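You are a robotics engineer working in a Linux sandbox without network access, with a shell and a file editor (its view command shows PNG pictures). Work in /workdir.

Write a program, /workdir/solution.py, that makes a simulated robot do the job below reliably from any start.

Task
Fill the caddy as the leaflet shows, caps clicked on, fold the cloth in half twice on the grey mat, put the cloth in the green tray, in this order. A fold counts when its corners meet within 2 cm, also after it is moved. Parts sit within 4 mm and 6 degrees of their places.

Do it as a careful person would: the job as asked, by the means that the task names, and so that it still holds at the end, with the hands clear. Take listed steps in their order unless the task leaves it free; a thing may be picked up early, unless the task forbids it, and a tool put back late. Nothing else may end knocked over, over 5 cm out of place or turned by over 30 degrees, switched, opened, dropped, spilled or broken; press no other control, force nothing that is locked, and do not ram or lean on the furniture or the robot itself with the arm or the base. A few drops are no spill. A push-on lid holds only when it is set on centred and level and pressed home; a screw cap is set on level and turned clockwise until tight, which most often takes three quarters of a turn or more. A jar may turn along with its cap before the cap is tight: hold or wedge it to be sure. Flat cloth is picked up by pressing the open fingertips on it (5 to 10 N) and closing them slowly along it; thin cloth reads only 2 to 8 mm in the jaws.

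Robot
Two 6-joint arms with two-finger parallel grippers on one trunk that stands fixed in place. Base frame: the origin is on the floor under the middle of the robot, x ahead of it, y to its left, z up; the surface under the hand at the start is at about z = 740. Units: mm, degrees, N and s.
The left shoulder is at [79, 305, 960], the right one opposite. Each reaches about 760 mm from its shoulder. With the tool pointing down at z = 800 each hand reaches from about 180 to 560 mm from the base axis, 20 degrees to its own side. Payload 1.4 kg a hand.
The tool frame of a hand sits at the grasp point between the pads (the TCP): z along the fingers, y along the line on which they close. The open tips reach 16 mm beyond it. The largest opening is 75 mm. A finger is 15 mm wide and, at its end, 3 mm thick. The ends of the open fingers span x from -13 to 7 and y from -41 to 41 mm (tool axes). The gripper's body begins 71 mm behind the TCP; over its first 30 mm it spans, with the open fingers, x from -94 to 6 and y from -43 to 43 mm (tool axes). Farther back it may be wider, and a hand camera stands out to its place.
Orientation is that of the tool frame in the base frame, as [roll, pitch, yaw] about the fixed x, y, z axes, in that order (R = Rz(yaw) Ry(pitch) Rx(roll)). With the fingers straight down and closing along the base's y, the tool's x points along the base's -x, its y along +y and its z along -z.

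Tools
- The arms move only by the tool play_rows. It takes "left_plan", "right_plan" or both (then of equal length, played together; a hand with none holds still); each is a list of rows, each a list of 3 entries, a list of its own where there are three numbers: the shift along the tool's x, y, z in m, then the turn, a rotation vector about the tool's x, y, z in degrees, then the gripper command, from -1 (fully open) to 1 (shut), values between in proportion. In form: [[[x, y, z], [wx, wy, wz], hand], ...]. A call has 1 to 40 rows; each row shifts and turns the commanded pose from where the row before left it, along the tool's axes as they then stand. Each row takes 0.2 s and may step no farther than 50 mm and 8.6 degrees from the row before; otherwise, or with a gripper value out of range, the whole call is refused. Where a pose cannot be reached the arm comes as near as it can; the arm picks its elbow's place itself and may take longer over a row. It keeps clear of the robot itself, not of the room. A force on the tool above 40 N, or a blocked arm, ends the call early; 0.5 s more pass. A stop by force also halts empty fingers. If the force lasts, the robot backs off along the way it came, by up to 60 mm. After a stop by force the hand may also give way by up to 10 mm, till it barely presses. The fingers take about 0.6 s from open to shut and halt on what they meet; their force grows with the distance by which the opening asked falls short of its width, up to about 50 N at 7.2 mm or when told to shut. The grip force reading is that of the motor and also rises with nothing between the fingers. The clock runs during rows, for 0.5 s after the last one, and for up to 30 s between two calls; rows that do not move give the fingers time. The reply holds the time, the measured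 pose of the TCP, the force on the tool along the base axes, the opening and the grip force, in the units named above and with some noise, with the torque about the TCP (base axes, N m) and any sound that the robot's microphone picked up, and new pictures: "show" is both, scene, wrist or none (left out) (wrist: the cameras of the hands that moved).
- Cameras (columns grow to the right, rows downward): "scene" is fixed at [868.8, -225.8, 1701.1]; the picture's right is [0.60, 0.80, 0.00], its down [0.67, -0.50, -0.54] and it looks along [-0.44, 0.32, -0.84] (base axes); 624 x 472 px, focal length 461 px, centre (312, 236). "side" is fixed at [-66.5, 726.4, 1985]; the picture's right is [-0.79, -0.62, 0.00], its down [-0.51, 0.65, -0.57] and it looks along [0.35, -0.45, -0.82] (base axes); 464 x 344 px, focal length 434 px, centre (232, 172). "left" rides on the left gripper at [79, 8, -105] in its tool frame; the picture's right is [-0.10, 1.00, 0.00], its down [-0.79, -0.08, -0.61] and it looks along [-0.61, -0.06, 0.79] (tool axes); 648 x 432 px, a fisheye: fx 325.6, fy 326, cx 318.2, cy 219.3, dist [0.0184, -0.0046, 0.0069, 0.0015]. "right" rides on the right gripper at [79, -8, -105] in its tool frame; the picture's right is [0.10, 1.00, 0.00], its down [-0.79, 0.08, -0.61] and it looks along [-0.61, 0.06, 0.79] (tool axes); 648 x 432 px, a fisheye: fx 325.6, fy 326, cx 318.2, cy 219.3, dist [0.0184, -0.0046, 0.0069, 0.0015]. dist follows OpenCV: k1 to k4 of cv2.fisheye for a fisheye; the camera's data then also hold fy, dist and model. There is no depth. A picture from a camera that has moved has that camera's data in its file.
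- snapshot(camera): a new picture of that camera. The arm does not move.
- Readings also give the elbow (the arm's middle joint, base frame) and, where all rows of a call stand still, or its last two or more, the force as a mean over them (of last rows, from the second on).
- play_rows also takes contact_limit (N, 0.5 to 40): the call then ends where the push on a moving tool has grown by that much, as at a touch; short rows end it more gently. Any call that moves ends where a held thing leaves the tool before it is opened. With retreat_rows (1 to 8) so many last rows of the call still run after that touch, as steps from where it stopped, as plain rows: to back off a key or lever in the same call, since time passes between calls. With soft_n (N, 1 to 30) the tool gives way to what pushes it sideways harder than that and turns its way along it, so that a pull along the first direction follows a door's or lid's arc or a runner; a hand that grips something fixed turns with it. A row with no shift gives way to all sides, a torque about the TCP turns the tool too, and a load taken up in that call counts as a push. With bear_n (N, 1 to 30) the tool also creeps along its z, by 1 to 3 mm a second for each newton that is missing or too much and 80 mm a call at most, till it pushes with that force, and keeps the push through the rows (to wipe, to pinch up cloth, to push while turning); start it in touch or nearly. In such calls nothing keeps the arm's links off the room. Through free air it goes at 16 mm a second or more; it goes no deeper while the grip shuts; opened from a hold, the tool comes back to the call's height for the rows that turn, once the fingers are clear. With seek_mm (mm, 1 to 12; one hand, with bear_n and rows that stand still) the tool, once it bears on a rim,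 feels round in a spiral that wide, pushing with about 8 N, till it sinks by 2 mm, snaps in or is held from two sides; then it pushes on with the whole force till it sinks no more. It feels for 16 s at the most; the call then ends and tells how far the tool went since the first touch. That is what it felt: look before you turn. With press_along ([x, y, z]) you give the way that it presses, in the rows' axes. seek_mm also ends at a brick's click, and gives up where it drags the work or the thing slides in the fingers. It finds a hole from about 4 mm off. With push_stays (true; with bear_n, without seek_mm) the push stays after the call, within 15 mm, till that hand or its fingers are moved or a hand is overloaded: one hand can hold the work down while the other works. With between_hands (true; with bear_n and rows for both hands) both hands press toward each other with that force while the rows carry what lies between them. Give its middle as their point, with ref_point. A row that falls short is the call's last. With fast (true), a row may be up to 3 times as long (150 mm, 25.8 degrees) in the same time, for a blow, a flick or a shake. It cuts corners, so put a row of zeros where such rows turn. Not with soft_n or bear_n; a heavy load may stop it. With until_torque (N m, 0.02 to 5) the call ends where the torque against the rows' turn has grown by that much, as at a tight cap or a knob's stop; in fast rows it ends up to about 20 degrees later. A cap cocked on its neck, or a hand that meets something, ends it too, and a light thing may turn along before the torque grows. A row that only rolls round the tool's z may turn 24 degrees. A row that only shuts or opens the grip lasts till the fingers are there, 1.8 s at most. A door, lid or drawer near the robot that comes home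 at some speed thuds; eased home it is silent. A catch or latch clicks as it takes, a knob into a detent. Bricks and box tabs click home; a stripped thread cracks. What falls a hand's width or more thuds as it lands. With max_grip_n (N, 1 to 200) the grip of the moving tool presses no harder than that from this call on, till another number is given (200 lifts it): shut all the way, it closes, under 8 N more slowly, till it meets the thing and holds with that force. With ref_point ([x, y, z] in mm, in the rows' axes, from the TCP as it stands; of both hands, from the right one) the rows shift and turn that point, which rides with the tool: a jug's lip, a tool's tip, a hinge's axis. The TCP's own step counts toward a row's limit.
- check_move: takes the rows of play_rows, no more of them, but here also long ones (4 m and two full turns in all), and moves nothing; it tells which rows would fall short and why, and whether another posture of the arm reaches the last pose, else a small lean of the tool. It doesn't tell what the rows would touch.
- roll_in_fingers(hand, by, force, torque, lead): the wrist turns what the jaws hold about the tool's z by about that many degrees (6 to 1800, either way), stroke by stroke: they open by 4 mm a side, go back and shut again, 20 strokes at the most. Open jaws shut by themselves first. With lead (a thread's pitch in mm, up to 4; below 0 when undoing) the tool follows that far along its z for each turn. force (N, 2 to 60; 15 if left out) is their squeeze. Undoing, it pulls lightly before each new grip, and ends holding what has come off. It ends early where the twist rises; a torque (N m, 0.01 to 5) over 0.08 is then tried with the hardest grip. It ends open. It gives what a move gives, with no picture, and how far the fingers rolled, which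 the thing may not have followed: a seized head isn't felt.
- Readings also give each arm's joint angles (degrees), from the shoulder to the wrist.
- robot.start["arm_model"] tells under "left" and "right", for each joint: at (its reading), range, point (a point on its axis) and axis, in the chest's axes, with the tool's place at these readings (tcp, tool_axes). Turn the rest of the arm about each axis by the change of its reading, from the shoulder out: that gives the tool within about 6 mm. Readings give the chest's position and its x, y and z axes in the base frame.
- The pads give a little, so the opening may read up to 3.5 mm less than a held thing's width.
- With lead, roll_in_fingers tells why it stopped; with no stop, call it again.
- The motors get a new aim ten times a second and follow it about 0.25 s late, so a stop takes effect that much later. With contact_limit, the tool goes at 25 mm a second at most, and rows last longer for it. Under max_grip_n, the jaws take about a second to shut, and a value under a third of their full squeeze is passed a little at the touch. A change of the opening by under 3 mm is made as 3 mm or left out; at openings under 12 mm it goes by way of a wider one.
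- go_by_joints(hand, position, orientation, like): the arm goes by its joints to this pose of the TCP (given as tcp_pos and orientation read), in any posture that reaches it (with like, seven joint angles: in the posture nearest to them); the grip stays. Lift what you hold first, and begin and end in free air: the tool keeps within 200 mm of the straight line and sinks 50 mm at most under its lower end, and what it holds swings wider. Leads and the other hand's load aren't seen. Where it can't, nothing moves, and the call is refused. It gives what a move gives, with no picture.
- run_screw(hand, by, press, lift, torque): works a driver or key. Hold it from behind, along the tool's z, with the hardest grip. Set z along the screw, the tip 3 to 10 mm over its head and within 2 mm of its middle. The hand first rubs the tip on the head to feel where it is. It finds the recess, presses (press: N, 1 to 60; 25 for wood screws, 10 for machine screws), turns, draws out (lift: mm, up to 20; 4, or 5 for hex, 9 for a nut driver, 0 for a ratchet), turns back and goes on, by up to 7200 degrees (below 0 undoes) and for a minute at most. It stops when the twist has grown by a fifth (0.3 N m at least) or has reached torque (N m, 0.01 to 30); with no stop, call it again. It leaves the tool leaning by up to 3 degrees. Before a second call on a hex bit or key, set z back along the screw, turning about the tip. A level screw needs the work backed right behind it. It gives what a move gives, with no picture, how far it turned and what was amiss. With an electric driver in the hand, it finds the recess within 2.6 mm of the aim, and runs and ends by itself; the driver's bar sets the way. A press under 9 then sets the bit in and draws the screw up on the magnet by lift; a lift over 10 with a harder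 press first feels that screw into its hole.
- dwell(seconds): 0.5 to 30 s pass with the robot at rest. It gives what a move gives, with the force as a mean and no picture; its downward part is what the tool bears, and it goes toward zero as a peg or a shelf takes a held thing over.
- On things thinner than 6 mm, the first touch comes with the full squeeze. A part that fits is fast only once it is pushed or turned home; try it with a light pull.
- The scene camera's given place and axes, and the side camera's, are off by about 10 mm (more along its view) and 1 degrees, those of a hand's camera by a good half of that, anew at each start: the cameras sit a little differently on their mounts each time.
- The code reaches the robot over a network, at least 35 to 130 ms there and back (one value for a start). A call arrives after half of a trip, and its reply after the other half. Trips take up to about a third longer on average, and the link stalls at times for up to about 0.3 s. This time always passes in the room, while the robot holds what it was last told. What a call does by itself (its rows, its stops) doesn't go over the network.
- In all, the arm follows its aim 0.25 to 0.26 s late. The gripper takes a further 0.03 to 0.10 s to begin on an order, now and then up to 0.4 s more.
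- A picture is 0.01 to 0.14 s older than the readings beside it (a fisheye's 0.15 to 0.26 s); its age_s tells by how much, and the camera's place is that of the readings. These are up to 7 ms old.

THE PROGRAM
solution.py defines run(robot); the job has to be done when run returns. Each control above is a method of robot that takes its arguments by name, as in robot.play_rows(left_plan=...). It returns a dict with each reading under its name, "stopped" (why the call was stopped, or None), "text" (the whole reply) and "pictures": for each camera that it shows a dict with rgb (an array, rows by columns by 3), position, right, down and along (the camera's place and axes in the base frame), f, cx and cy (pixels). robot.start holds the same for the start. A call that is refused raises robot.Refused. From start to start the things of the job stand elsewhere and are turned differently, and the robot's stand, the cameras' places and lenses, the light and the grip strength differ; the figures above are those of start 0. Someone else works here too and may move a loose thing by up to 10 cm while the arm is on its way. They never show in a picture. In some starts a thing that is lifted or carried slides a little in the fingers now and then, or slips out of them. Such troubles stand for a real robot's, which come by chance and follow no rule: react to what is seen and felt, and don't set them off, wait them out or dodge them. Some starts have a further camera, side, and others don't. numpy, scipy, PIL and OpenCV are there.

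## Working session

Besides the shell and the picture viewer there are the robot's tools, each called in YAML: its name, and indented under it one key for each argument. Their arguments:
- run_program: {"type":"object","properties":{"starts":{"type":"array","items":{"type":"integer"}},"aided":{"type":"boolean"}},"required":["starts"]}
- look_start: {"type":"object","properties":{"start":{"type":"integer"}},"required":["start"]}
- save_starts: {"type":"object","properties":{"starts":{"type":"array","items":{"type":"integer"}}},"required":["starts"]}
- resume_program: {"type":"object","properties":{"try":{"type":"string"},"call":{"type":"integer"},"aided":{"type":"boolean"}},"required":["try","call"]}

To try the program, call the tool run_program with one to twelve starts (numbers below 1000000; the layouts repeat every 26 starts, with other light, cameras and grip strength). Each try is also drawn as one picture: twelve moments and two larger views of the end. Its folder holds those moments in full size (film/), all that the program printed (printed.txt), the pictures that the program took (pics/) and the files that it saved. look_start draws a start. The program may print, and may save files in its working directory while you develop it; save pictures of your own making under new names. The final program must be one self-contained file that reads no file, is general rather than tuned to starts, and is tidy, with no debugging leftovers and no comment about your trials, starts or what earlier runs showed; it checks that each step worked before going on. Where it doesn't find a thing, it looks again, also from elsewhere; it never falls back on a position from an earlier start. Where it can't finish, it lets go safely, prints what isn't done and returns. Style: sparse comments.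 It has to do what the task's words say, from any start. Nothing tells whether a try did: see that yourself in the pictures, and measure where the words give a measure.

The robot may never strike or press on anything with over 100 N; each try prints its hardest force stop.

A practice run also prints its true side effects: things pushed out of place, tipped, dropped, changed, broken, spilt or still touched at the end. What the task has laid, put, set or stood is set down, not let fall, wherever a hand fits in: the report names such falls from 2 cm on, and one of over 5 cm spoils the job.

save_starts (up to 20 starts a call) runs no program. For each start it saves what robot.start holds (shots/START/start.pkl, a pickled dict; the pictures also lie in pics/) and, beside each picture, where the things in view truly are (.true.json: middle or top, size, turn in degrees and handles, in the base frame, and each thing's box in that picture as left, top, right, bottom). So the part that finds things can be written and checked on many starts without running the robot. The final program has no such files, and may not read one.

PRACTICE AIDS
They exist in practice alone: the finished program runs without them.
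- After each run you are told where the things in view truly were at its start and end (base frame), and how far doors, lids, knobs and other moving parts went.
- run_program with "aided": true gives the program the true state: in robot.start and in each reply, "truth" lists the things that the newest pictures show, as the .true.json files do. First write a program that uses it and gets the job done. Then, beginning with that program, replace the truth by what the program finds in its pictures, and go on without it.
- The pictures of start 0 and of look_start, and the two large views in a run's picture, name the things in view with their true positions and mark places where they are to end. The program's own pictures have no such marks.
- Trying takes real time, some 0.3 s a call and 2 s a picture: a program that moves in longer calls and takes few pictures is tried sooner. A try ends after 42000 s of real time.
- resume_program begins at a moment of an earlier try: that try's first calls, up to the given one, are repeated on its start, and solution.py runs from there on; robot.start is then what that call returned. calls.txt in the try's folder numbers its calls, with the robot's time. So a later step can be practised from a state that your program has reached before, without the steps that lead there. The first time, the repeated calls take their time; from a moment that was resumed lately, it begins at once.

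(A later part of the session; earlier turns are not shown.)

```bash
cd /workdir && grep -n ndimage src/*.py dev/*.py | cut -c1-120; head -16 src/a_kin.py
```

```text
src/a_kin.py:7:from scipy import ndimage, sparse
from contextlib import contextmanager, suppress
from functools import cached_property
from itertools import combinations, product

import cv2
import numpy as np
from scipy import ndimage, sparse
from scipy.spatial.transform import Rotation

UP = np.array([0., 0., 1.])
SHOULDER = {'left': np.array([60., 300., 960.]), 'right': np.array([60., -300., 960.])}
FLANGE_TO_TOOL = np.array([[0., 0., 1.], [0., 1., 0.], [-1., 0., 0.]])
TCP_IN_FLANGE = np.array([166.3, 0., -44.])
Q_LOW = np.array([-148., -88., 2., -88., -88., -118.])
Q_HIGH = np.array([148., 118., 175., 88., 88., 118.])
```

```bash
cd /workdir && sed -i 's/from scipy import ndimage, sparse/from scipy import sparse/' src/a_kin.py && python3 build.py final && python3 -c "import solution" && cp solution.py dev/final217.txt
```

```text
(no output)
```

run_program:
  starts: [401,402,403,404,405,406,407,408,409,410]

```text
start 401: the program ran to its end; ended at 1456 s after 699 calls; force stops 0; side effects: none; picture: runs/217_start401/film.png
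truly, at the start (base frame, mm): marker caddy middle [539.0, 300.0, 763.0], turned -90.0 degrees; black marker middle [373.0, 397.0, 755.0], turned -90.0 degrees; blue marker middle [373.0, 485.0, 755.0], turned -90.0 degrees; red marker middle [373.0, 355.0, 755.0], turned -90.0 degrees; green marker middle [373.0, 441.0, 755.0], turned -90.0 degrees; board eraser middle [629.0, 298.0, 755.0], turned -92.0 degrees; board spray bottle middle [408.0, 210.0, 798.0], turned -75.0 degrees; black marker cap middle [654.0, 428.0, 750.0], turned -149.0 degrees; blue marker cap middle [272.0, 336.0, 750.0], turned 53.0 degrees; red marker cap middle [321.0, 265.0, 750.0], turned 180.0 degrees; green marker cap middle [325.0, 205.0, 750.0], turned -41.0 degrees; cloth middle [458.0, 2.0, 744.0], its own corners [[303.0, 154.0, 743.0], [305.0, -152.0, 743.0], [613.0, -145.0, 743.0], [612.0, 144.0, 743.0]], 100% lying open; grey mat top [484.0, -5.0, 742.0], turned -90.0 degrees; tray top [663.0, -322.0, 744.0], turned -97.0 degrees
truly, at the end (base frame, mm): marker caddy middle [505.0, 302.0, 763.0], turned -90.0 degrees; black marker middle [535.0, 368.0, 810.0], turned -135.0 degrees; blue marker middle [534.0, 324.0, 810.0], turned -62.0 degrees; red marker middle [535.0, 280.0, 810.0], turned -103.0 degrees; green marker middle [536.0, 237.0, 810.0], turned -46.0 degrees; board eraser middle [486.0, 328.0, 761.0], turned 90.0 degrees; board spray bottle middle [485.0, 242.0, 804.0], turned -148.0 degrees; black marker cap middle [535.0, 368.0, 864.0], turned 105.0 degrees; blue marker cap middle [534.0, 324.0, 864.0], turned -176.0 degrees; red marker cap middle [535.0, 280.0, 864.0], turned 148.0 degrees; green marker cap middle [536.0, 237.0, 864.0], turned 4.0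 degrees; cloth middle [661.0, -334.0, 748.0], its own corners [[729.0, -405.0, 752.0], [731.0, -411.0, 752.0], [730.0, -408.0, 748.0], [731.0, -405.0, 753.0]], 27% lying open; grey mat top [484.0, -5.0, 742.0], turned -90.0 degrees; tray top [658.0, -318.0, 744.0], turned -95.0 degrees
Done

start 402: the program ran to its end; ended at 552 s after 230 calls; force stops 0; side effects: none; picture: runs/217_start402/film.png
truly, at the start (base frame, mm): marker caddy middle [571.0, 362.0, 763.0], turned -6.0 degrees; black marker middle [423.0, 497.0, 755.0], turned -90.0 degrees; blue marker middle [423.0, 585.0, 755.0], turned -90.0 degrees; red marker middle [423.0, 455.0, 755.0], turned -90.0 degrees; green marker middle [423.0, 541.0, 755.0], turned -90.0 degrees; board eraser middle [563.0, 501.0, 755.0], turned -7.0 degrees; board spray bottle middle [325.0, 233.0, 798.0], turned 72.0 degrees; black marker cap middle [327.0, 352.0, 750.0], turned 163.0 degrees; blue marker cap middle [429.0, 307.0, 750.0], turned -158.0 degrees; red marker cap middle [325.0, 452.0, 750.0], turned -124.0 degrees; green marker cap middle [723.0, 469.0, 750.0], turned -174.0 degrees; cloth middle [534.0, 95.0, 744.0], its own corners [[363.0, 227.0, 743.0], [400.0, -76.0, 743.0], [705.0, -32.0, 743.0], [670.0, 253.0, 743.0]], 99% lying open; grey mat top [534.0, 95.0, 742.0], turned -90.0 degrees; tray top [695.0, -223.0, 744.0], turned -107.0 degrees
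truly, at the end (base frame, mm): marker caddy middle [645.0, 393.0, 763.0], turned -8.0 degrees; black marker middle [584.0, 431.0, 810.0], turned -35.0 degrees; blue marker middle [627.0, 426.0, 810.0], turned -103.0 degrees; red marker middle [670.0, 419.0, 810.0], turned -44.0 degrees; green marker middle [714.0, 413.0, 810.0], turned -35.0 degrees; board eraser middle [563.0, 501.0, 755.0], turned -7.0 degrees; board spray bottle middle [325.0, 233.0, 798.0], turned 72.0 degrees; black marker cap middle [327.0, 352.0, 750.0], turned 163.0 degrees; blue marker cap middle [429.0, 307.0, 750.0], turned -158.0 degrees; red marker cap middle [325.0, 452.0, 750.0], turned -124.0 degrees; green marker cap middle [723.0, 469.0, 750.0], turned -174.0 degrees; cloth middle [534.0, 95.0, 744.0], its own corners [[363.0, 227.0, 743.0], [400.0, -76.0, 743.0], [705.0, -32.0, 743.0], [670.0, 253.0, 743.0]], 99% lying open; grey mat top [534.0, 95.0, 742.0], turned -90.0 degrees; tray top [695.0, -223.0, 744.0], turned -107.0 degrees
Stopped, as the green cap is not in its place. Not done: filling the caddy, the first fold, the second fold, putting the cloth into the tray

start 403: the program ran to its end; ended at 1489 s after 720 calls; force stops 0; side effects: none; picture: runs/217_start403/film.png
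truly, at the start (base frame, mm): marker caddy middle [539.0, 350.0, 763.0], turned -90.0 degrees; black marker middle [373.0, 447.0, 755.0], turned -90.0 degrees; blue marker middle [373.0, 535.0, 755.0], turned -90.0 degrees; red marker middle [373.0, 405.0, 755.0], turned -90.0 degrees; green marker middle [373.0, 491.0, 755.0], turned -90.0 degrees; board eraser middle [590.0, 506.0, 755.0], turned 178.0 degrees; board spray bottle middle [324.0, 269.0, 798.0], turned -22.0 degrees; black marker cap middle [297.0, 352.0, 750.0], turned -135.0 degrees; blue marker cap middle [408.0, 255.0, 750.0], turned 131.0 degrees; red marker cap middle [680.0, 458.0, 750.0], turned -103.0 degrees; green marker cap middle [641.0, 355.0, 750.0], turned -53.0 degrees; cloth middle [471.0, 13.0, 744.0], its own corners [[302.0, 149.0, 743.0], [333.0, -155.0, 743.0], [639.0, -118.0, 743.0], [610.0, 169.0, 743.0]], 99% lying open; grey mat top [484.0, 45.0, 742.0], turned -90.0 degrees; tray top [588.0, -255.0, 744.0], turned -91.0 degrees
truly, at the end (base frame, mm): marker caddy middle [539.0, 350.0, 763.0], turned -90.0 degrees; black marker middle [570.0, 416.0, 810.0], turned -115.0 degrees; blue marker middle [569.0, 373.0, 810.0], turned -104.0 degrees; red marker middle [569.0, 327.0, 810.0], turned -36.0 degrees; green marker middle [569.0, 284.0, 810.0], turned -45.0 degrees; board eraser middle [518.0, 376.0, 761.0], turned -90.0 degrees; board spray bottle middle [520.0, 288.0, 804.0], turned -82.0 degrees; black marker cap middle [570.0, 416.0, 864.0], turned 133.0 degrees; blue marker cap middle [569.0, 373.0, 864.0], turned 115.0 degrees; red marker cap middle [569.0, 327.0, 864.0], turned 176.0 degrees; green marker cap middle [569.0, 284.0, 864.0], turned -149.0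 degrees; cloth middle [593.0, -276.0, 749.0], its own corners [[664.0, -347.0, 751.0], [663.0, -348.0, 749.0], [666.0, -336.0, 750.0], [664.0, -348.0, 756.0]], 26% lying open; grey mat top [484.0, 45.0, 742.0], turned -90.0 degrees; tray top [585.0, -262.0, 744.0], turned -92.0 degrees
Done

start 404: the program ran to its end; ended at 1288 s after 667 calls; force stops 0; side effects: none; picture: runs/217_start404/film.png
truly, at the start (base frame, mm): marker caddy middle [522.0, 297.0, 763.0], turned -86.0 degrees; black marker middle [373.0, 347.0, 755.0], turned -90.0 degrees; blue marker middle [373.0, 435.0, 755.0], turned -90.0 degrees; red marker middle [373.0, 305.0, 755.0], turned -90.0 degrees; green marker middle [373.0, 391.0, 755.0], turned -90.0 degrees; board eraser middle [652.0, 215.0, 755.0], turned -85.0 degrees; board spray bottle middle [535.0, 440.0, 798.0], turned 80.0 degrees; black marker cap middle [367.0, 246.0, 750.0], turned -37.0 degrees; blue marker cap middle [290.0, 194.0, 750.0], turned 41.0 degrees; red marker cap middle [377.0, 160.0, 750.0], turned 153.0 degrees; green marker cap middle [428.0, 218.0, 750.0], turned -153.0 degrees; cloth middle [520.0, -78.0, 744.0], its own corners [[362.0, 70.0, 743.0], [370.0, -235.0, 743.0], [678.0, -221.0, 743.0], [671.0, 67.0, 743.0]], 99% lying open; grey mat top [484.0, -55.0, 742.0], turned -90.0 degrees; tray top [715.0, -398.0, 744.0], turned -92.0 degrees
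truly, at the end (base frame, mm): marker caddy middle [522.0, 297.0, 763.0], turned -86.0 degrees; black marker middle [548.0, 364.0, 810.0], turned -122.0 degrees; blue marker middle [550.0, 320.0, 810.0], turned -63.0 degrees; red marker middle [553.0, 277.0, 810.0], turned -115.0 degrees; green marker middle [557.0, 233.0, 810.0], turned -42.0 degrees; board eraser middle [501.0, 324.0, 761.0], turned 94.0 degrees; board spray bottle middle [505.0, 236.0, 804.0], turned 55.0 degrees; black marker cap middle [548.0, 364.0, 864.0], turned 153.0 degrees; blue marker cap middle [550.0, 320.0, 864.0], turned -152.0 degrees; red marker cap middle [553.0, 277.0, 864.0], turned -134.0 degrees; green marker cap middle [557.0, 233.0, 864.0], turned -116.0 degrees; cloth middle [697.0, -407.0, 750.0], its own corners [[765.0, -488.0, 745.0], [769.0, -469.0, 747.0], [768.0, -478.0, 745.0], [766.0, -475.0, 755.0]], 26% lying open; grey mat top [484.0, -55.0, 742.0], turned -90.0 degrees; tray top [692.0, -395.0, 744.0], turned -92.0 degrees
Done

start 405: the program ran to its end; ended at 1433 s after 700 calls; force stops 0; side effects: none; picture: runs/217_start405/film.png
truly, at the start (base frame, mm): marker caddy middle [584.0, 212.0, 764.0], turned 44.0 degrees; black marker middle [373.0, 347.0, 755.0], turned -90.0 degrees; blue marker middle [373.0, 435.0, 755.0], turned -90.0 degrees; red marker middle [373.0, 305.0, 755.0], turned -90.0 degrees; green marker middle [373.0, 391.0, 755.0], turned -90.0 degrees; board eraser middle [639.0, 396.0, 755.0], turned -171.0 degrees; board spray bottle middle [513.0, 364.0, 798.0], turned -111.0 degrees; black marker cap middle [440.0, 250.0, 750.0], turned 77.0 degrees; blue marker cap middle [390.0, 174.0,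 750.0], turned -156.0 degrees; red marker cap middle [291.0, 245.0, 750.0], turned 103.0 degrees; green marker cap middle [272.0, 350.0, 750.0], turned 65.0 degrees; cloth middle [450.0, -87.0, 744.0], its own corners [[284.0, 52.0, 743.0], [309.0, -252.0, 743.0], [616.0, -221.0, 743.0], [592.0, 67.0, 743.0]], 99% lying open; grey mat top [484.0, -55.0, 742.0], turned -90.0 degrees; tray top [641.0, -386.0, 744.0], turned -89.0 degrees
truly, at the end (base frame, mm): marker caddy middle [584.0, 212.0, 764.0], turned 44.0 degrees; black marker middle [516.0, 188.0, 811.0], turned -82.0 degrees; blue marker middle [547.0, 219.0, 811.0], turned -51.0 degrees; red marker middle [578.0, 250.0, 811.0], turned -124.0 degrees; green marker middle [610.0, 280.0, 810.0], turned -71.0 degrees; board eraser middle [577.0, 179.0, 763.0], turned -135.0 degrees; board spray bottle middle [643.0, 240.0, 805.0], turned -54.0 degrees; black marker cap middle [516.0, 189.0, 866.0], turned -155.0 degrees; blue marker cap middle [547.0, 219.0, 865.0], turned 109.0 degrees; red marker cap middle [578.0, 250.0, 865.0], turned -164.0 degrees; green marker cap middle [610.0, 280.0, 865.0], turned 153.0 degrees; cloth middle [642.0, -405.0, 755.0], its own corners [[709.0, -474.0, 748.0], [719.0, -471.0, 748.0], [713.0, -469.0, 745.0], [710.0, -470.0, 754.0]], 24% lying open; grey mat top [484.0, -55.0, 742.0], turned -90.0 degrees; tray top [633.0, -389.0, 744.0], turned -90.0 degrees
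Done

start 406: the program ran to its end; ended at 1181 s after 583 calls; force stops 0; side effects: none; picture: runs/217_start406/film.png
truly, at the start (base frame, mm): marker caddy middle [461.0, 209.0, 763.0], turned -90.0 degrees; black marker middle [323.0, 297.0, 755.0], turned -90.0 degrees; blue marker middle [323.0, 385.0, 755.0], turned -90.0 degrees; red marker middle [323.0, 255.0, 755.0], turned -90.0 degrees; green marker middle [323.0, 341.0, 755.0], turned -90.0 degrees; board eraser middle [592.0, 278.0, 755.0], turned 123.0 degrees; board spray bottle middle [276.0, 198.0, 798.0], turned 2.0 degrees; black marker cap middle [455.0, 365.0, 750.0], turned 0.0 degrees; blue marker cap middle [239.0, 141.0, 750.0], turned 23.0 degrees; red marker cap middle [629.0, 163.0, 750.0], turned -41.0 degrees; green marker cap middle [311.0, 132.0, 750.0], turned -89.0 degrees; cloth middle [464.0, -108.0, 744.0], its own corners [[281.0, 8.0, 743.0], [346.0, -291.0, 743.0], [646.0, -219.0, 741.0], [585.0, 63.0, 743.0]], 99% lying open; grey mat top [434.0, -105.0, 742.0], turned -90.0 degrees; tray top [643.0, -401.0, 744.0], turned -77.0 degrees
truly, at the end (base frame, mm): marker caddy middle [461.0, 209.0, 763.0], turned -91.0 degrees; black marker middle [492.0, 275.0, 810.0], turned -136.0 degrees; blue marker middle [492.0, 231.0, 810.0], turned -136.0 degrees; red marker middle [491.0, 187.0, 810.0], turned -160.0 degrees; green marker middle [490.0, 142.0, 810.0], turned -144.0 degrees; board eraser middle [442.0, 235.0, 761.0], turned 88.0 degrees; board spray bottle middle [439.0, 150.0, 804.0], turned 76.0 degrees; black marker cap middle [492.0, 275.0, 864.0], turned 130.0 degrees; blue marker cap middle [492.0, 231.0, 864.0], turned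 179.0 degrees; red marker cap middle [491.0, 187.0, 864.0], turned -152.0 degrees; green marker cap middle [490.0, 142.0, 864.0], turned -165.0 degrees; cloth middle [642.0, -424.0, 750.0], its own corners [[728.0, -477.0, 749.0], [722.0, -476.0, 747.0], [732.0, -479.0, 747.0], [733.0, -475.0, 751.0]], 26% lying open; grey mat top [434.0, -105.0, 742.0], turned -90.0 degrees; tray top [634.0, -410.0, 744.0], turned -80.0 degrees
Done

start 407: the program ran to its end; ended at 1302 s after 611 calls; force stops 0; side effects: none; picture: runs/217_start407/film.png
truly, at the start (base frame, mm): marker caddy middle [545.0, 237.0, 763.0], turned -96.0 degrees; black marker middle [373.0, 347.0, 755.0], turned -90.0 degrees; blue marker middle [373.0, 435.0, 755.0], turned -90.0 degrees; red marker middle [373.0, 305.0, 755.0], turned -90.0 degrees; green marker middle [373.0, 391.0, 755.0], turned -90.0 degrees; board eraser middle [605.0, 419.0, 755.0], turned 142.0 degrees; board spray bottle middle [338.0, 228.0, 798.0], turned -17.0 degrees; black marker cap middle [270.0, 293.0, 750.0], turned 165.0 degrees; blue marker cap middle [417.0, 198.0, 750.0], turned 142.0 degrees; red marker cap middle [645.0, 216.0, 750.0], turned 117.0 degrees; green marker cap middle [354.0, 155.0, 751.0], turned 98.0 degrees; cloth middle [521.0, -68.0, 744.0], its own corners [[337.0, 46.0, 743.0], [405.0, -252.0, 743.0], [704.0, -178.0, 741.0], [640.0, 104.0, 743.0]], 99% lying open; grey mat top [484.0, -55.0, 742.0], turned -90.0 degrees; tray top [549.0, -382.0, 744.0], turned -86.0 degrees
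truly, at the end (base frame, mm): marker caddy middle [546.0, 237.0, 763.0], turned -96.0 degrees; black marker middle [583.0, 300.0, 810.0], turned -132.0 degrees; blue marker middle [578.0, 255.0, 810.0], turned -59.0 degrees; red marker middle [574.0, 213.0, 810.0], turned -67.0 degrees; green marker middle [569.0, 167.0, 810.0], turned -52.0 degrees; board eraser middle [529.0, 264.0, 761.0], turned -97.0 degrees; board spray bottle middle [519.0, 180.0, 804.0], turned -79.0 degrees; black marker cap middle [583.0, 300.0, 864.0], turned 145.0 degrees; blue marker cap middle [578.0, 255.0, 864.0], turned 166.0 degrees; red marker cap middle [574.0, 213.0, 864.0], turned -158.0 degrees; green marker cap middle [569.0, 167.0, 864.0], turned -137.0 degrees; cloth middle [556.0, -388.0, 749.0], its own corners [[635.0, -453.0, 758.0], [630.0, -455.0, 748.0], [629.0, -455.0, 746.0], [631.0, -454.0, 758.0]], 25% lying open; grey mat top [484.0, -55.0, 742.0], turned -90.0 degrees; tray top [549.0, -382.0, 744.0], turned -86.0 degrees
Done

start 408: the program ran to its end; ended at 1434 s after 738 calls; force stops 0; side effects: none; picture: runs/217_start408/film.png
truly, at the start (base frame, mm): marker caddy middle [691.0, 256.0, 763.0], turned 2.0 degrees; black marker middle [473.0, 397.0, 755.0], turned -90.0 degrees; blue marker middle [473.0, 485.0, 755.0], turned -90.0 degrees; red marker middle [473.0, 355.0, 755.0], turned -90.0 degrees; green marker middle [473.0, 441.0, 755.0], turned -90.0 degrees; board eraser middle [718.0, 420.0, 755.0], turned 51.0 degrees; board spray bottle middle [516.0, 222.0, 798.0], turned 91.0 degrees; black marker cap middle [392.0, 222.0, 750.0], turned -145.0 degrees; blue marker cap middle [440.0, 222.0, 750.0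], turned -79.0 degrees; red marker cap middle [358.0, 466.0, 750.0], turned -42.0 degrees; green marker cap middle [533.0, 302.0, 750.0], turned -52.0 degrees; cloth middle [584.0, -5.0, 744.0], its own corners [[413.0, 127.0, 743.0], [450.0, -176.0, 743.0], [755.0, -132.0, 743.0], [720.0, 153.0, 743.0]], 99% lying open; grey mat top [584.0, -5.0, 742.0], turned -90.0 degrees; tray top [759.0, -339.0, 744.0], turned -96.0 degrees
truly, at the end (base frame, mm): marker caddy middle [691.0, 256.0, 763.0], turned 2.0 degrees; black marker middle [624.0, 283.0, 810.0], turned -133.0 degrees; blue marker middle [668.0, 285.0, 810.0], turned -152.0 degrees; red marker middle [712.0, 287.0, 810.0], turned -133.0 degrees; green marker middle [756.0, 289.0, 810.0], turned -126.0 degrees; board eraser middle [663.0, 235.0, 761.0], turned 2.0 degrees; board spray bottle middle [754.0, 238.0, 804.0], turned 161.0 degrees; black marker cap middle [624.0, 283.0, 864.0], turned 121.0 degrees; blue marker cap middle [668.0, 285.0, 864.0], turned -178.0 degrees; red marker cap middle [712.0, 287.0, 864.0], turned 173.0 degrees; green marker cap middle [756.0, 289.0, 864.0], turned 147.0 degrees; cloth middle [745.0, -347.0, 749.0], its own corners [[807.0, -424.0, 758.0], [808.0, -425.0, 757.0], [814.0, -416.0, 753.0], [805.0, -420.0, 767.0]], 26% lying open; grey mat top [584.0, -5.0, 742.0], turned -90.0 degrees; tray top [736.0, -343.0, 744.0], turned -96.0 degrees
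Done

start 409: the program ran to its end; ended at 760 s after 364 calls; force stops 0; side effects: none; picture: runs/217_start409/film.png
truly, at the start (base frame, mm): marker caddy middle [594.0, 340.0, 763.0], turned 20.0 degrees; black marker middle [373.0, 397.0, 755.0], turned -90.0 degrees; blue marker middle [373.0, 485.0, 755.0], turned -90.0 degrees; red marker middle [373.0, 355.0, 755.0], turned -90.0 degrees; green marker middle [373.0, 441.0, 755.0], turned -90.0 degrees; board eraser middle [714.0, 474.0, 755.0], turned -168.0 degrees; board spray bottle middle [455.0, 248.0, 798.0], turned 80.0 degrees; black marker cap middle [329.0, 261.0, 750.0], turned -118.0 degrees; blue marker cap middle [257.0, 318.0, 750.0], turned -71.0 degrees; red marker cap middle [521.0, 462.0, 750.0], turned 68.0 degrees; green marker cap middle [276.0, 413.0, 750.0], turned -89.0 degrees; cloth middle [507.0, -25.0, 744.0], its own corners [[322.0, 87.0, 743.0], [393.0, -210.0, 743.0], [691.0, -132.0, 741.0], [624.0, 148.0, 743.0]], 99% lying open; grey mat top [484.0, -5.0, 742.0], turned -90.0 degrees; tray top [647.0, -322.0, 744.0], turned -82.0 degrees
truly, at the end (base frame, mm): marker caddy middle [594.0, 340.0, 763.0], turned 20.0 degrees; black marker middle [522.0, 346.0, 810.0], turned -126.0 degrees; blue marker middle [563.0, 360.0, 810.0], turned -122.0 degrees; red marker middle [604.0, 376.0, 810.0], turned -115.0 degrees; green marker middle [646.0, 391.0, 810.0], turned -126.0 degrees; board eraser middle [769.0, 424.0, 755.0], turned -169.0 degrees; board spray bottle middle [455.0, 248.0, 798.0], turned 80.0 degrees; black marker cap middle [522.0, 346.0, 864.0], turned 141.0 degrees; blue marker cap middle [563.0, 360.0, 864.0],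 turned 149.0 degrees; red marker cap middle [604.0, 376.0, 864.0], turned 151.0 degrees; green marker cap middle [646.0, 391.0, 864.0], turned 149.0 degrees; cloth middle [507.0, -25.0, 744.0], its own corners [[322.0, 87.0, 743.0], [393.0, -210.0, 743.0], [691.0, -132.0, 741.0], [624.0, 148.0, 743.0]], 99% lying open; grey mat top [484.0, -5.0, 742.0], turned -90.0 degrees; tray top [647.0, -322.0, 744.0], turned -82.0 degrees
Stopped, as the eraser is not in its place. Not done: filling the caddy, the first fold, the second fold, putting the cloth into the tray

start 410: the program ran to its end; ended at 1216 s after 594 calls; force stops 0; side effects: none; picture: runs/217_start410/film.png
truly, at the start (base frame, mm): marker caddy middle [478.0, 255.0, 763.0], turned -85.0 degrees; black marker middle [323.0, 347.0, 755.0], turned -90.0 degrees; blue marker middle [323.0, 435.0, 755.0], turned -90.0 degrees; red marker middle [323.0, 305.0, 755.0], turned -90.0 degrees; green marker middle [323.0, 391.0, 755.0], turned -90.0 degrees; board eraser middle [468.0, 405.0, 755.0], turned 8.0 degrees; board spray bottle middle [364.0, 215.0, 798.0], turned -176.0 degrees; black marker cap middle [289.0, 151.0, 750.0], turned 169.0 degrees; blue marker cap middle [383.0, 150.0, 750.0], turned 16.0 degrees; red marker cap middle [564.0, 329.0, 750.0], turned -90.0 degrees; green marker cap middle [579.0, 263.0, 750.0], turned -129.0 degrees; cloth middle [396.0, -65.0, 744.0], its own corners [[214.0, 51.0, 741.0], [278.0, -247.0, 743.0], [578.0, -176.0, 743.0], [517.0, 106.0, 743.0]], 99% lying open; grey mat top [434.0, -55.0, 742.0], turned -90.0 degrees; tray top [592.0, -380.0, 744.0], turned -102.0 degrees
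truly, at the end (base frame, mm): marker caddy middle [478.0, 255.0, 763.0], turned -85.0 degrees; black marker middle [503.0, 323.0, 810.0], turned -58.0 degrees; blue marker middle [507.0, 280.0, 810.0], turned -112.0 degrees; red marker middle [511.0, 236.0, 810.0], turned -148.0 degrees; green marker middle [514.0, 193.0, 810.0], turned -58.0 degrees; board eraser middle [457.0, 279.0, 761.0], turned -84.0 degrees; board spray bottle middle [462.0, 194.0, 804.0], turned 123.0 degrees; black marker cap middle [503.0, 323.0, 864.0], turned 129.0 degrees; blue marker cap middle [507.0, 280.0, 864.0], turned 145.0 degrees; red marker cap middle [511.0, 236.0, 864.0], turned 177.0 degrees; green marker cap middle [514.0, 193.0, 864.0], turned -110.0 degrees; cloth middle [598.0, -390.0, 751.0], its own corners [[657.0, -475.0, 757.0], [651.0, -470.0, 750.0], [652.0, -470.0, 745.0], [658.0, -470.0, 755.0]], 26% lying open; grey mat top [434.0, -55.0, 742.0], turned -90.0 degrees; tray top [592.0, -380.0, 744.0], turned -102.0 degrees
Done
```

```bash
cd /workdir; cat src/k_caddy.py src/i_plan.py
```

```text
class Filler(Hands):
    """Fills the caddy: markers, then caps, then eraser and bottle."""

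    def sequence(self):
        far = lambda thing: -norm((self.caddy.pose * Pose(HOLES[thing.colour])).p - SHOULDER['left'])
        return sorted(self.markers, key=far) + sorted(self.caps, key=far) + [self.eraser, self.bottle]

    @contextmanager
    def foreseen(self, things):
        """The table as it will be when these things are in their seats; their present places count as taken."""
        poses, fixtures = [thing.pose for thing in things], self.fixtures
        self.fixtures = fixtures + [solid for thing in things for solid in thing.solids()]
        for thing in things:
            thing.pose = self.seat(thing).poses()[0]
        try:
            yield
        finally:
            self.fixtures = fixtures
            for thing, pose in zip(things, poses):
                thing.pose = pose

    def taking(self, thing):
        return min([(options.cost[:, 0] + options.holds.cost).min() for options in self.takes(thing)] + [HOPELESS])

    def seating(self, thing):
        with self.foreseen(self.markers + self.caps):
            holds = HOLDS[thing.shape]
            return min((self.leaves(self.left, thing, self.seat(thing), holds).cost.min(1) + holds.cost).min(), HOPELESS)

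    def better_stands(self, home):
        """Better places for the empty caddy, close to its own, if it bars a thing or a seat; otherwise None."""
        tests = [(self.taking, thing) for thing in self.sequence() if thing.pose] + [(self.seating, self.eraser)]
        tests = [(test, thing) for test, thing in tests if test(thing) > 38]
        if not tests:
            return None
        solids, stand = self.fixtures[1:] + self.scenery([self.caddy]), self.caddy.pose
        present, better = sum(test(thing) for test, thing in tests), []
        for shift, yaw in product([0 * UP] + [30 * heading(way) for way in range(0, 360, 60)], (0, -20, 20)):
            self.caddy.pose = home.shifted(shift) * flat(0, 0, 0, yaw)
            balls = carry_balls(self.caddy.pose, CADDY.balls)
            if gap(solids, balls) > 6 and (carry_balls(self.mat.inv(), balls)[:, 1] - balls[:, 3]).min() > MAT_HALF - 15:
                cost = norm(shift) / 8 + abs(yaw) / 5 + sum(test(thing) for test, thing in tests)
                better += [(self.caddy.pose, cost)] * bool(cost < present - 10)
        self.caddy.pose = stand
        log('stand', [thing.name for _, thing in tests], round(present), np.array([cost for _, cost in better]))  # dev
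        return Seat(None, [pose for pose, _ in better], 0, np.array([cost for _, cost in better])) if better else None

    def clearing_ahead(self, thing):
        """A place for a thing that the markers, once they stand, would bar; otherwise None."""
        now, sequence = self.taking(thing), self.sequence()
        with self.foreseen(sequence[:sequence.index(thing)]):
            return self.clearings(thing, self.seat(thing)) if self.taking(thing) > max(now + 4, 18) else None

    def spot(self, thing):
        view = self.find(thing)
        if thing.shape is CAP:
            self.face_cap(thing, view)

    def lose(self, arm):
        """Notes where a thing that has left the fingers is likely to be: in its seat, or on the table below."""
        thing, pose, arm.held = arm.held, arm.tool() * arm.hold, None
        thing.pose = flat(*pose.p[:2], TABLE, bearing(pose.R[:, 0]))
        seat = thing.shape in RESTS and self.seat(thing)
        if seat and norm((seat.poses().p[0] - pose.p)[:2]) < 15:
            thing.pose, thing.base = seat.poses()[0], seat.base

    def rescue(self):
        """After a step that failed: lifts the hands clear, and puts down what they still hold."""
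        for arm in self.arms:
            for attempt in range(3):
                with suppress(Stuck):
                    thing = arm.held
                    if thing:
                        self.grip(arm, 0, 2)
                    if thing and arm.opening < 9:
                        self.lose(arm)
                    if arm.tool().p[2] < TABLE + 190:
                        with suppress(Stuck):
                            self.glide(arm, arm.tool().shifted(40 * UP), 10)
                    if arm.held:
                        self.put(arm, self.clearings(thing, self.seat(thing) if thing.shape in RESTS else None))
                    break

    def bring(self, thing, where):
        """Moves a thing that is in the way to the place that a function names, if it names one."""
        for attempt in range(3):
            try:
                if not (thing.pose and where()):
                    return
                log('BRING', thing.name, self.robot.n)  # dev
                self.spot(thing)
                seat = where()
                stance = seat and self.choose(thing, self.takes(thing), seat)[1]
                if stance:
                    self.take(thing, stance)
                    self.put(stance.arm, seat)
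                    self.find(thing)
                return
            except Stuck as trouble:
                log('   STUCK', trouble, self.robot.n)  # dev
                self.rescue()

    def sits(self, thing, view):
        """Tells whether a picture shows a thing in its seat; notes its pose if it has stuck at a slant."""
        seats, leaning = self.seat(thing).poses()[::6], thing.shape is ERASER
        seats = seats * flat(0, 0, 0, 180 * (thing.pose.R[:, 0] @ seats.R[0, :, 0] < 0))
        tilt, spread = lambda pose: np.degrees(norm(pose.R[:2, 2])), [2, 2, 3, 7, 7, 3] if leaning else [3] * 6
        measure = lambda seat: fit(thing.shape, seat, [view], spread, (10, 6, 3, 2), self.blockers(thing, view), about=thing.middle())
        pose, score = max(map(measure, seats), key=lambda found: found[1] + .03 * (tilt(found[0]) > 12))
        miss = (pose * Pose(thing.shape.middle)).p - (seats[0] * Pose(thing.shape.middle)).p
        self.note('seated? %s tilt %.1f' % (miss, tilt(pose)), thing, pose, score)  # dev
        if leaning and score > .8:
            thing.pose = pose
        near = norm(miss[:2]) < 6.5 and -6 < miss[2] < 0 if thing.shape is CAP else norm(miss - 2.5 * (thing.shape is not MARKER) * UP) < 4.8
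        return score > (.8 if leaning else .45) and tilt(pose) < 4.5 + 3 * leaning and near

    def seated(self, thing):
        views = []
        for _ in range(3):
            views.append(self.gaze(thing.middle(), 190., [thing], UP, unlike=views))
            self.crop(views[-1], thing.middle(), 'check')  # dev
            if not self.refit(self.caddy, views[-1], least=.4, hidden_counts=True):
                self.find(self.caddy)
            elif self.sits(thing, views[-1]):
                return True
        return False

    def place(self, thing):
        for attempt in range(9):
            log(thing.name, attempt, self.robot.n)  # dev
            try:
                if thing.clicked or thing.base and self.seated(thing):
                    return
                if any(arm.held for arm in self.arms):
                    raise Stuck('a hand is not free')
                self.spot(thing)
                goal = self.seat(thing)
                stance, seat = self.plan(thing, goal)
                log('   take', self.desc(stance), 'cost %.0f' % self.plan_cost, seat is goal)  # dev
                self.take(thing, stance)
                self.put(stance.arm, seat)
            except Stuck as trouble:
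                log('   STUCK', trouble, self.robot.n)  # dev
                thing.failures += 1 + 2 * isinstance(trouble, Lost)
                self.rescue()
                if thing.failures > 5:
                    break
        raise Stuck(f'the {thing.name} is not in its place')

    def make_room(self):
        """Sees to it that all things stay within reach while the caddy fills; twice, as one may be moved meanwhile."""
        for thing in [thing for thing in self.sequence() if not thing.pose]:
            with suppress(Stuck):
                self.find(thing)
        self.find(self.caddy)
        for home in [self.caddy.pose] * 2:
            self.bring(self.caddy, lambda: self.better_stands(home))
            for thing in self.caps + [self.eraser, self.bottle]:
                self.bring(thing, lambda: self.clearing_ahead(thing))

    def fill(self):
        self.make_room()
        for thing in self.sequence() + [self.eraser]:
            self.place(thing)
            self.mark(thing.name)  # dev
PAD = np.array([.75, 0, 9])
HOPELESS = 100.
SPINS = Pose(np.zeros(3), rot(2, np.arange(0, 360, 10)))
HALF_TURNS = Pose(np.zeros(3), rot(2, np.array([0, 180])))
CORNERS = np.array([[-5.5, 0, 16, 0], [7, 0, 16, 0], [-62, 0, -38, 0], [-88, 0, -49, 0], [79, 0, -105, 18]])


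def stack(poses):
    return Pose([pose.p for pose in poses], [pose.R for pose in poses])


class Holds:
    """Poses of a thing in the tool's frame, with the width between the jaws and how poor each hold is."""

    def __init__(self, pose, width, cost):
        self.pose, self.width, self.cost = pose, np.array(width, float), np.array(cost, float)

    def __getitem__(self, index):
        return Holds(self.pose[index], self.width[index], self.cost[index])

    def across(self):
        return np.abs(self.pose.R[..., 1, 2]) < .5


def holds_on(shape, stations, ends=(), rolls=(0,), swings=range(0, 360, 6)):
    """Holds across a thing at stations (x, y, z, width, cost), and by its two ends."""
    rows = [(*station, depth, roll, swing) for station in stations for depth in (7, 10, 13) for roll in rolls for swing in swings]
    rows += [(*station, depth, 90, swing) for station in ends for depth in (9, 13) for swing in (0, 3, 7)]
    rows = np.array(rows, float)
    width, cost, depth, roll, swing = rows[:, 3:].T
    R = rot(1, swing) @ rot(0, roll)
    pose = Pose(PAD + np.outer(depth - PAD[2], UP) - (R @ rows[:, :3, None])[..., 0], R)
    body = hand_balls('left', OPEN)
    free = gap(shape.solids, carry_balls(pose.inv(), body[body[:, 3] > 0])) > 8
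    return Holds(pose, width, cost + np.interp(depth, [7, 10, 13], [0, 1, 5]))[free]


HOLDS = {MARKER: holds_on(MARKER, [(0, 0, 46, 18, 1), (0, 0, 60, 18, 0), (0, 0, 96, 17.3, 2), (0, 0, 105, 14, 4)]),
         CAP: holds_on(CAP, [(0, 0, 11, 20, 2), (0, 0, 20, 20, 0), (0, 0, 29, 20, .5)], [(0, 0, 20, 39.5, 1)]),
         BOTTLE: holds_on(BOTTLE, [(0, 0, 48, 36.5, 0), (0, 0, 66, 36.5, 0), (0, 0, 95, 22, 9)], swings=range(180, 360, 6)),
         ERASER: holds_on(ERASER, [(x, 0, 22, 44.5, abs(x) / 20) for x in (-45, -30, -15, 0, 15, 30, 45)]),
         CADDY: holds_on(CADDY, [(x, 30, 36, 40, abs(x) / 20) for x in (-44, 0, 44)], rolls=(0, 180))}
RESTS = {MARKER: [lying(-64, 0, 9, 0)], CAP: [lying(-20, 0, 10, 0)] * 2 + [Pose()], BOTTLE: [Pose()] * 2 + [lying(-58, 0, 19, 0)],
         ERASER: [Pose()]}
SKEWS = {CAP: [(yaw, 0) for yaw in (-15, 15, -28, 28)], MARKER: [(-12, 0), (12, 0)], BOTTLE: [], CADDY: [(0, -10), (0, 10), (0, -18), (0, 18)],
         ERASER: [(yaw, lean) for yaw in (0, -15, 15) for lean in (0, -10, 10, -18, 18)][1:]}


class Seat:
    """Where a thing belongs: poses relative to a base, how poor each is, and how deep the thing is sunk."""

    def __init__(self, base, places, depth, costs=0.):
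        self.base, self.places, self.depth, self.costs = base, stack(places), depth, costs

    def frame(self):
        return self.base.pose if self.base else Pose()

    def poses(self):
        return self.frame() * self.places

    def mouth(self):
        return self.poses().p[0, 2] + self.depth


class Stance:
    """Where a hand takes or leaves a thing, and the way by which the empty hand comes or goes."""

    def __init__(self, arm, holds, opening, tool, way):
        self.arm, self.hold, self.width, self.opening, self.tool, self.way = arm, holds.pose, float(holds.width), opening, tool, way


class Options:
    """The costs of an arm having a thing at each of some poses, for each of some holds.

    A skew (yaw, lean) sets the jaws at a slant; they straighten the thing as they close."""

    def __init__(self, arm, shape, poses, holds, solids, spare, lift, skew=(0, 0)):
        self.arm, self.holds, self.skew = arm, holds, np.hypot(*skew)
        self.spare = spare + self.skew / 2
        twins = {ERASER: HALF_TURNS, CADDY: HALF_TURNS[:1]}.get(shape, SPINS)
        pads = (poses[:, None] * twins[None] * (holds.pose.inv() * Pose(PAD))[:, None, None])[...]
        slant = rot(2, skew[0]) @ turn(skew[1] * poses.R[:, :, 0])
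        self.tools = Pose(pads.p - .2 * abs(skew[1]) * UP, slant[:, None] @ pads.R) * Pose(-PAD)
        low = carry_balls(self.tools, CORNERS)
        index = np.nonzero((self.tools.R[..., 2, 2] < .1) & ((low[..., 2] - low[..., 3]).min(-1) > TABLE - 2))
        cost, tools = np.full(self.tools.R.shape[:3], np.inf), self.tools[index]
        balls = carry_balls(poses, shape.balls)
        above = (balls[..., 2] + balls[..., 3]).max(-1)[index[1]] - tools.p[:, 2]
        rise = UP - tools.R[..., 1] * tools.R[:, 2:, 1]
        ways = np.where(above[:, None] < 25, (above[:, None] + 42) * unit(rise), (50 + 35 * tools.R[:, 2:, 2] ** 2) * -tools.R[..., 2])
        reach = np.min([arm.slack(arm.joints(tools.shifted(shift))) for shift in (0, lift * UP, ways)], 0)
        clear = np.where(reach > 1.5, 14., -1)
        for shift in (0 * ways, ways / 2, 0 * ways + lift * UP, ways, ways / 4, 0 * ways + lift / 2 * UP):
            for width in np.unique(holds.width):
                left = np.nonzero((clear > 1.5) & (holds.width[index[0]] == width))[0]
                for part in np.array_split(left, len(left) // 1500 + 1):
                    balls = arm.balls(np.nan_to_num(arm.joints(tools[part].shifted(shift[part]))), width + self.spare)
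                    balls[..., 3] += 4 * (balls[..., 3] > 0)
                    clear[part] = np.minimum(clear[part], gap(solids, balls, 14.))
        if self.skew:
            room = lambda poses: gap(solids[2:], carry_balls(poses, shape.balls), 1.)
            clear[room(tools * holds.pose[index[0]]) < 2 * min(room(poses).min(), -1)] = -1
        cost[index] = np.where(clear > 1.5, 30 / np.maximum(clear, 1) + 40 / (np.clip(reach, 0, 25) + 2), np.inf)
        self.ways = np.zeros(cost.shape + (3,))
        self.ways[index] = ways
        self.cost, self.spin = cost.min(2) + self.skew / 2, cost.argmin(2)

    def stance(self, hold, pose):
        index = hold, pose, self.spin[hold, pose]
        return Stance(self.arm, self.holds[hold], self.holds.width[hold] + self.spare, self.tools[index], self.ways[index])


class Planner(Survey):
    """Chooses how to take hold of things and where to put them down."""

    def surroundings(self, arm, skip):
        """What a hand must keep off at close quarters; the fingertips may graze the table."""
        return [box(-2000, 2000, -2000, 2000, 0, TABLE - 4), box(-MAT_HALF, MAT_HALF, -MAT_HALF, MAT_HALF, -50, -4).at(self.mat)
                ] + self.obstacles(arm, skip)[1:]

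    def options(self, arm, thing, poses, holds, spare=13, lift=35, skew=(0, 0)):
        return Options(arm, thing.shape, poses, holds, self.surroundings(arm, [thing]), spare, lift, skew)

    def takes(self, thing):
        """Ways to take a thing where it is; slanted ones only where square ones are poor."""
        holds, poses, spare = HOLDS[thing.shape], stack([thing.pose]), 7 if thing.base else 13
        found = [self.options(arm, thing, poses, holds, spare) for arm in self.arms]
        if min((options.cost[:, 0] + holds.cost).min() for options in found) > 15:
            found += [self.options(arm, thing, poses, holds, spare, skew=skew) for arm in self.arms for skew in SKEWS[thing.shape]]
        return [options for options in found if np.isfinite(options.cost).any()]

    def leaves(self, arm, thing, seat, holds):
        options = self.options(arm, thing, seat.poses(), holds, 5, max(seat.depth + 10, 30))
        options.cost = np.where(holds.across()[:, None] | (seat.base is None), options.cost + seat.costs, np.inf)
        return options

    def clearings(self, thing, seat):
        """Places on the bare table to put a thing down, with the cost of bringing it to its seat from there."""
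        draw = lambda low, high: self.chance.uniform(low, high, 1500)
        rests = RESTS[thing.shape]
        kinds = np.arange(1500) % len(rests)
        poses = self.mat * Pose(np.c_[draw(-190, 120), draw(MAT_HALF + 25, 490), draw(-2, -2)], rot(2, draw(0, 360))) * stack(rests)[kinds]
        balls = carry_balls(poses, thing.shape.balls)
        edge = carry_balls(self.mat.inv() * poses, thing.shape.balls)
        room = gap(self.fixtures[1:] + self.scenery([thing]), balls, 40.)
        room[((edge[..., 1] - edge[..., 3]).min(1) < MAT_HALF + 8) | (edge[..., 0].min(1) < -200)] = 0
        best = np.concatenate([np.argsort(-room * (kinds == k), kind='stable')[:36 // len(rests)] for k in range(len(rests))])
        poses, onward, holds = poses[best], np.full(36, np.inf), HOLDS[thing.shape]
        for arm in self.arms:
            cost = self.leaves(arm, thing, seat, holds).cost.min(1) + holds.cost + 6 * (arm is self.right)
            few = self.some(cost)
            onward = np.r_[[onward], self.options(arm, thing, poses, holds[few]).cost + cost[few, None]].min(0)
        toppled = (thing.shape is BOTTLE) * (1 - poses.R[:, 2, 2])
        return Seat(None, list(poses), 0, np.where(room[best] > 10, onward + 50 * toppled, np.inf))

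    def some(self, cost, count=50):
        return np.argsort(cost + self.chance.uniform(0, 5, len(cost)))[:min(np.isfinite(cost).sum(), count)]

    def choose(self, thing, takes, seat):
        """The cost and stance of the best take from which the thing can go straight to the seat."""
        best, holds = (np.inf, None), HOLDS[thing.shape]
        jams = thing.shape is ERASER and seat.base is not None
        for arm in self.arms:
            mine = [options for options in takes if options.arm is arm]
            if mine:
                first = np.array([options.cost[:, 0] + jams * options.skew for options in mine]) + holds.cost + 6 * (arm is self.right)
                first += self.chance.uniform(0, 8 * thing.failures, first.shape)
                few = self.some(first.min(0), 50 if len(seat.places.p) > 30 else 400)
                cost = first.min(0)[few] + self.leaves(arm, thing, seat, holds[few]).cost.min(1)
                if cost.min() < best[0]:
                    hold = few[cost.argmin()]
                    best = cost.min(), mine[first[:, hold].argmin()].stance(hold, 0)
        return best

    def plan(self, thing, seat):
        """How to take a thing, and where to bring it: to its seat, or to where it can be taken better."""
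        takes = self.takes(thing)
        cost, stance = self.choose(thing, takes, seat)
        if cost > 32 - 6 * thing.failures and takes and thing.shape in RESTS:
            clearing = self.clearings(thing, seat)
            detour = self.choose(thing, takes, clearing)
            if detour[0] < cost:
                (cost, stance), seat = detour, clearing
        self.plan_cost = cost  # dev
        if stance is None:
            raise Stuck(f'no hand can bring the {thing.name} to its place')
        return stance, seat

    def seat(self, thing):
        if thing.shape is MARKER:
            return Seat(self.caddy, [Pose(HOLES[thing.colour] - HOLE_DEPTH * UP)], HOLE_DEPTH)
        if thing.shape is CAP:
            return Seat(self.markers[INKS.index(thing.colour)], [Pose(CAP_SEAT * UP)], MARKER_LENGTH - CAP_SEAT)
        if thing.shape is BOTTLE:
            return Seat(self.caddy, [Pose(RING)], DECK - FLOOR)
        leans, heights = np.array([(lean, height) for lean in (0, 6, 11, 16, 22) for height in (0, 4, 8)]).T
        return Seat(self.caddy, [Pose(POCKET + (height + 22 * np.sin(np.radians(lean))) * UP, rot(0, lean))
                                 for lean, height in zip(leans, heights)], DECK - FLOOR, leans / 6 + heights / 4)
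```

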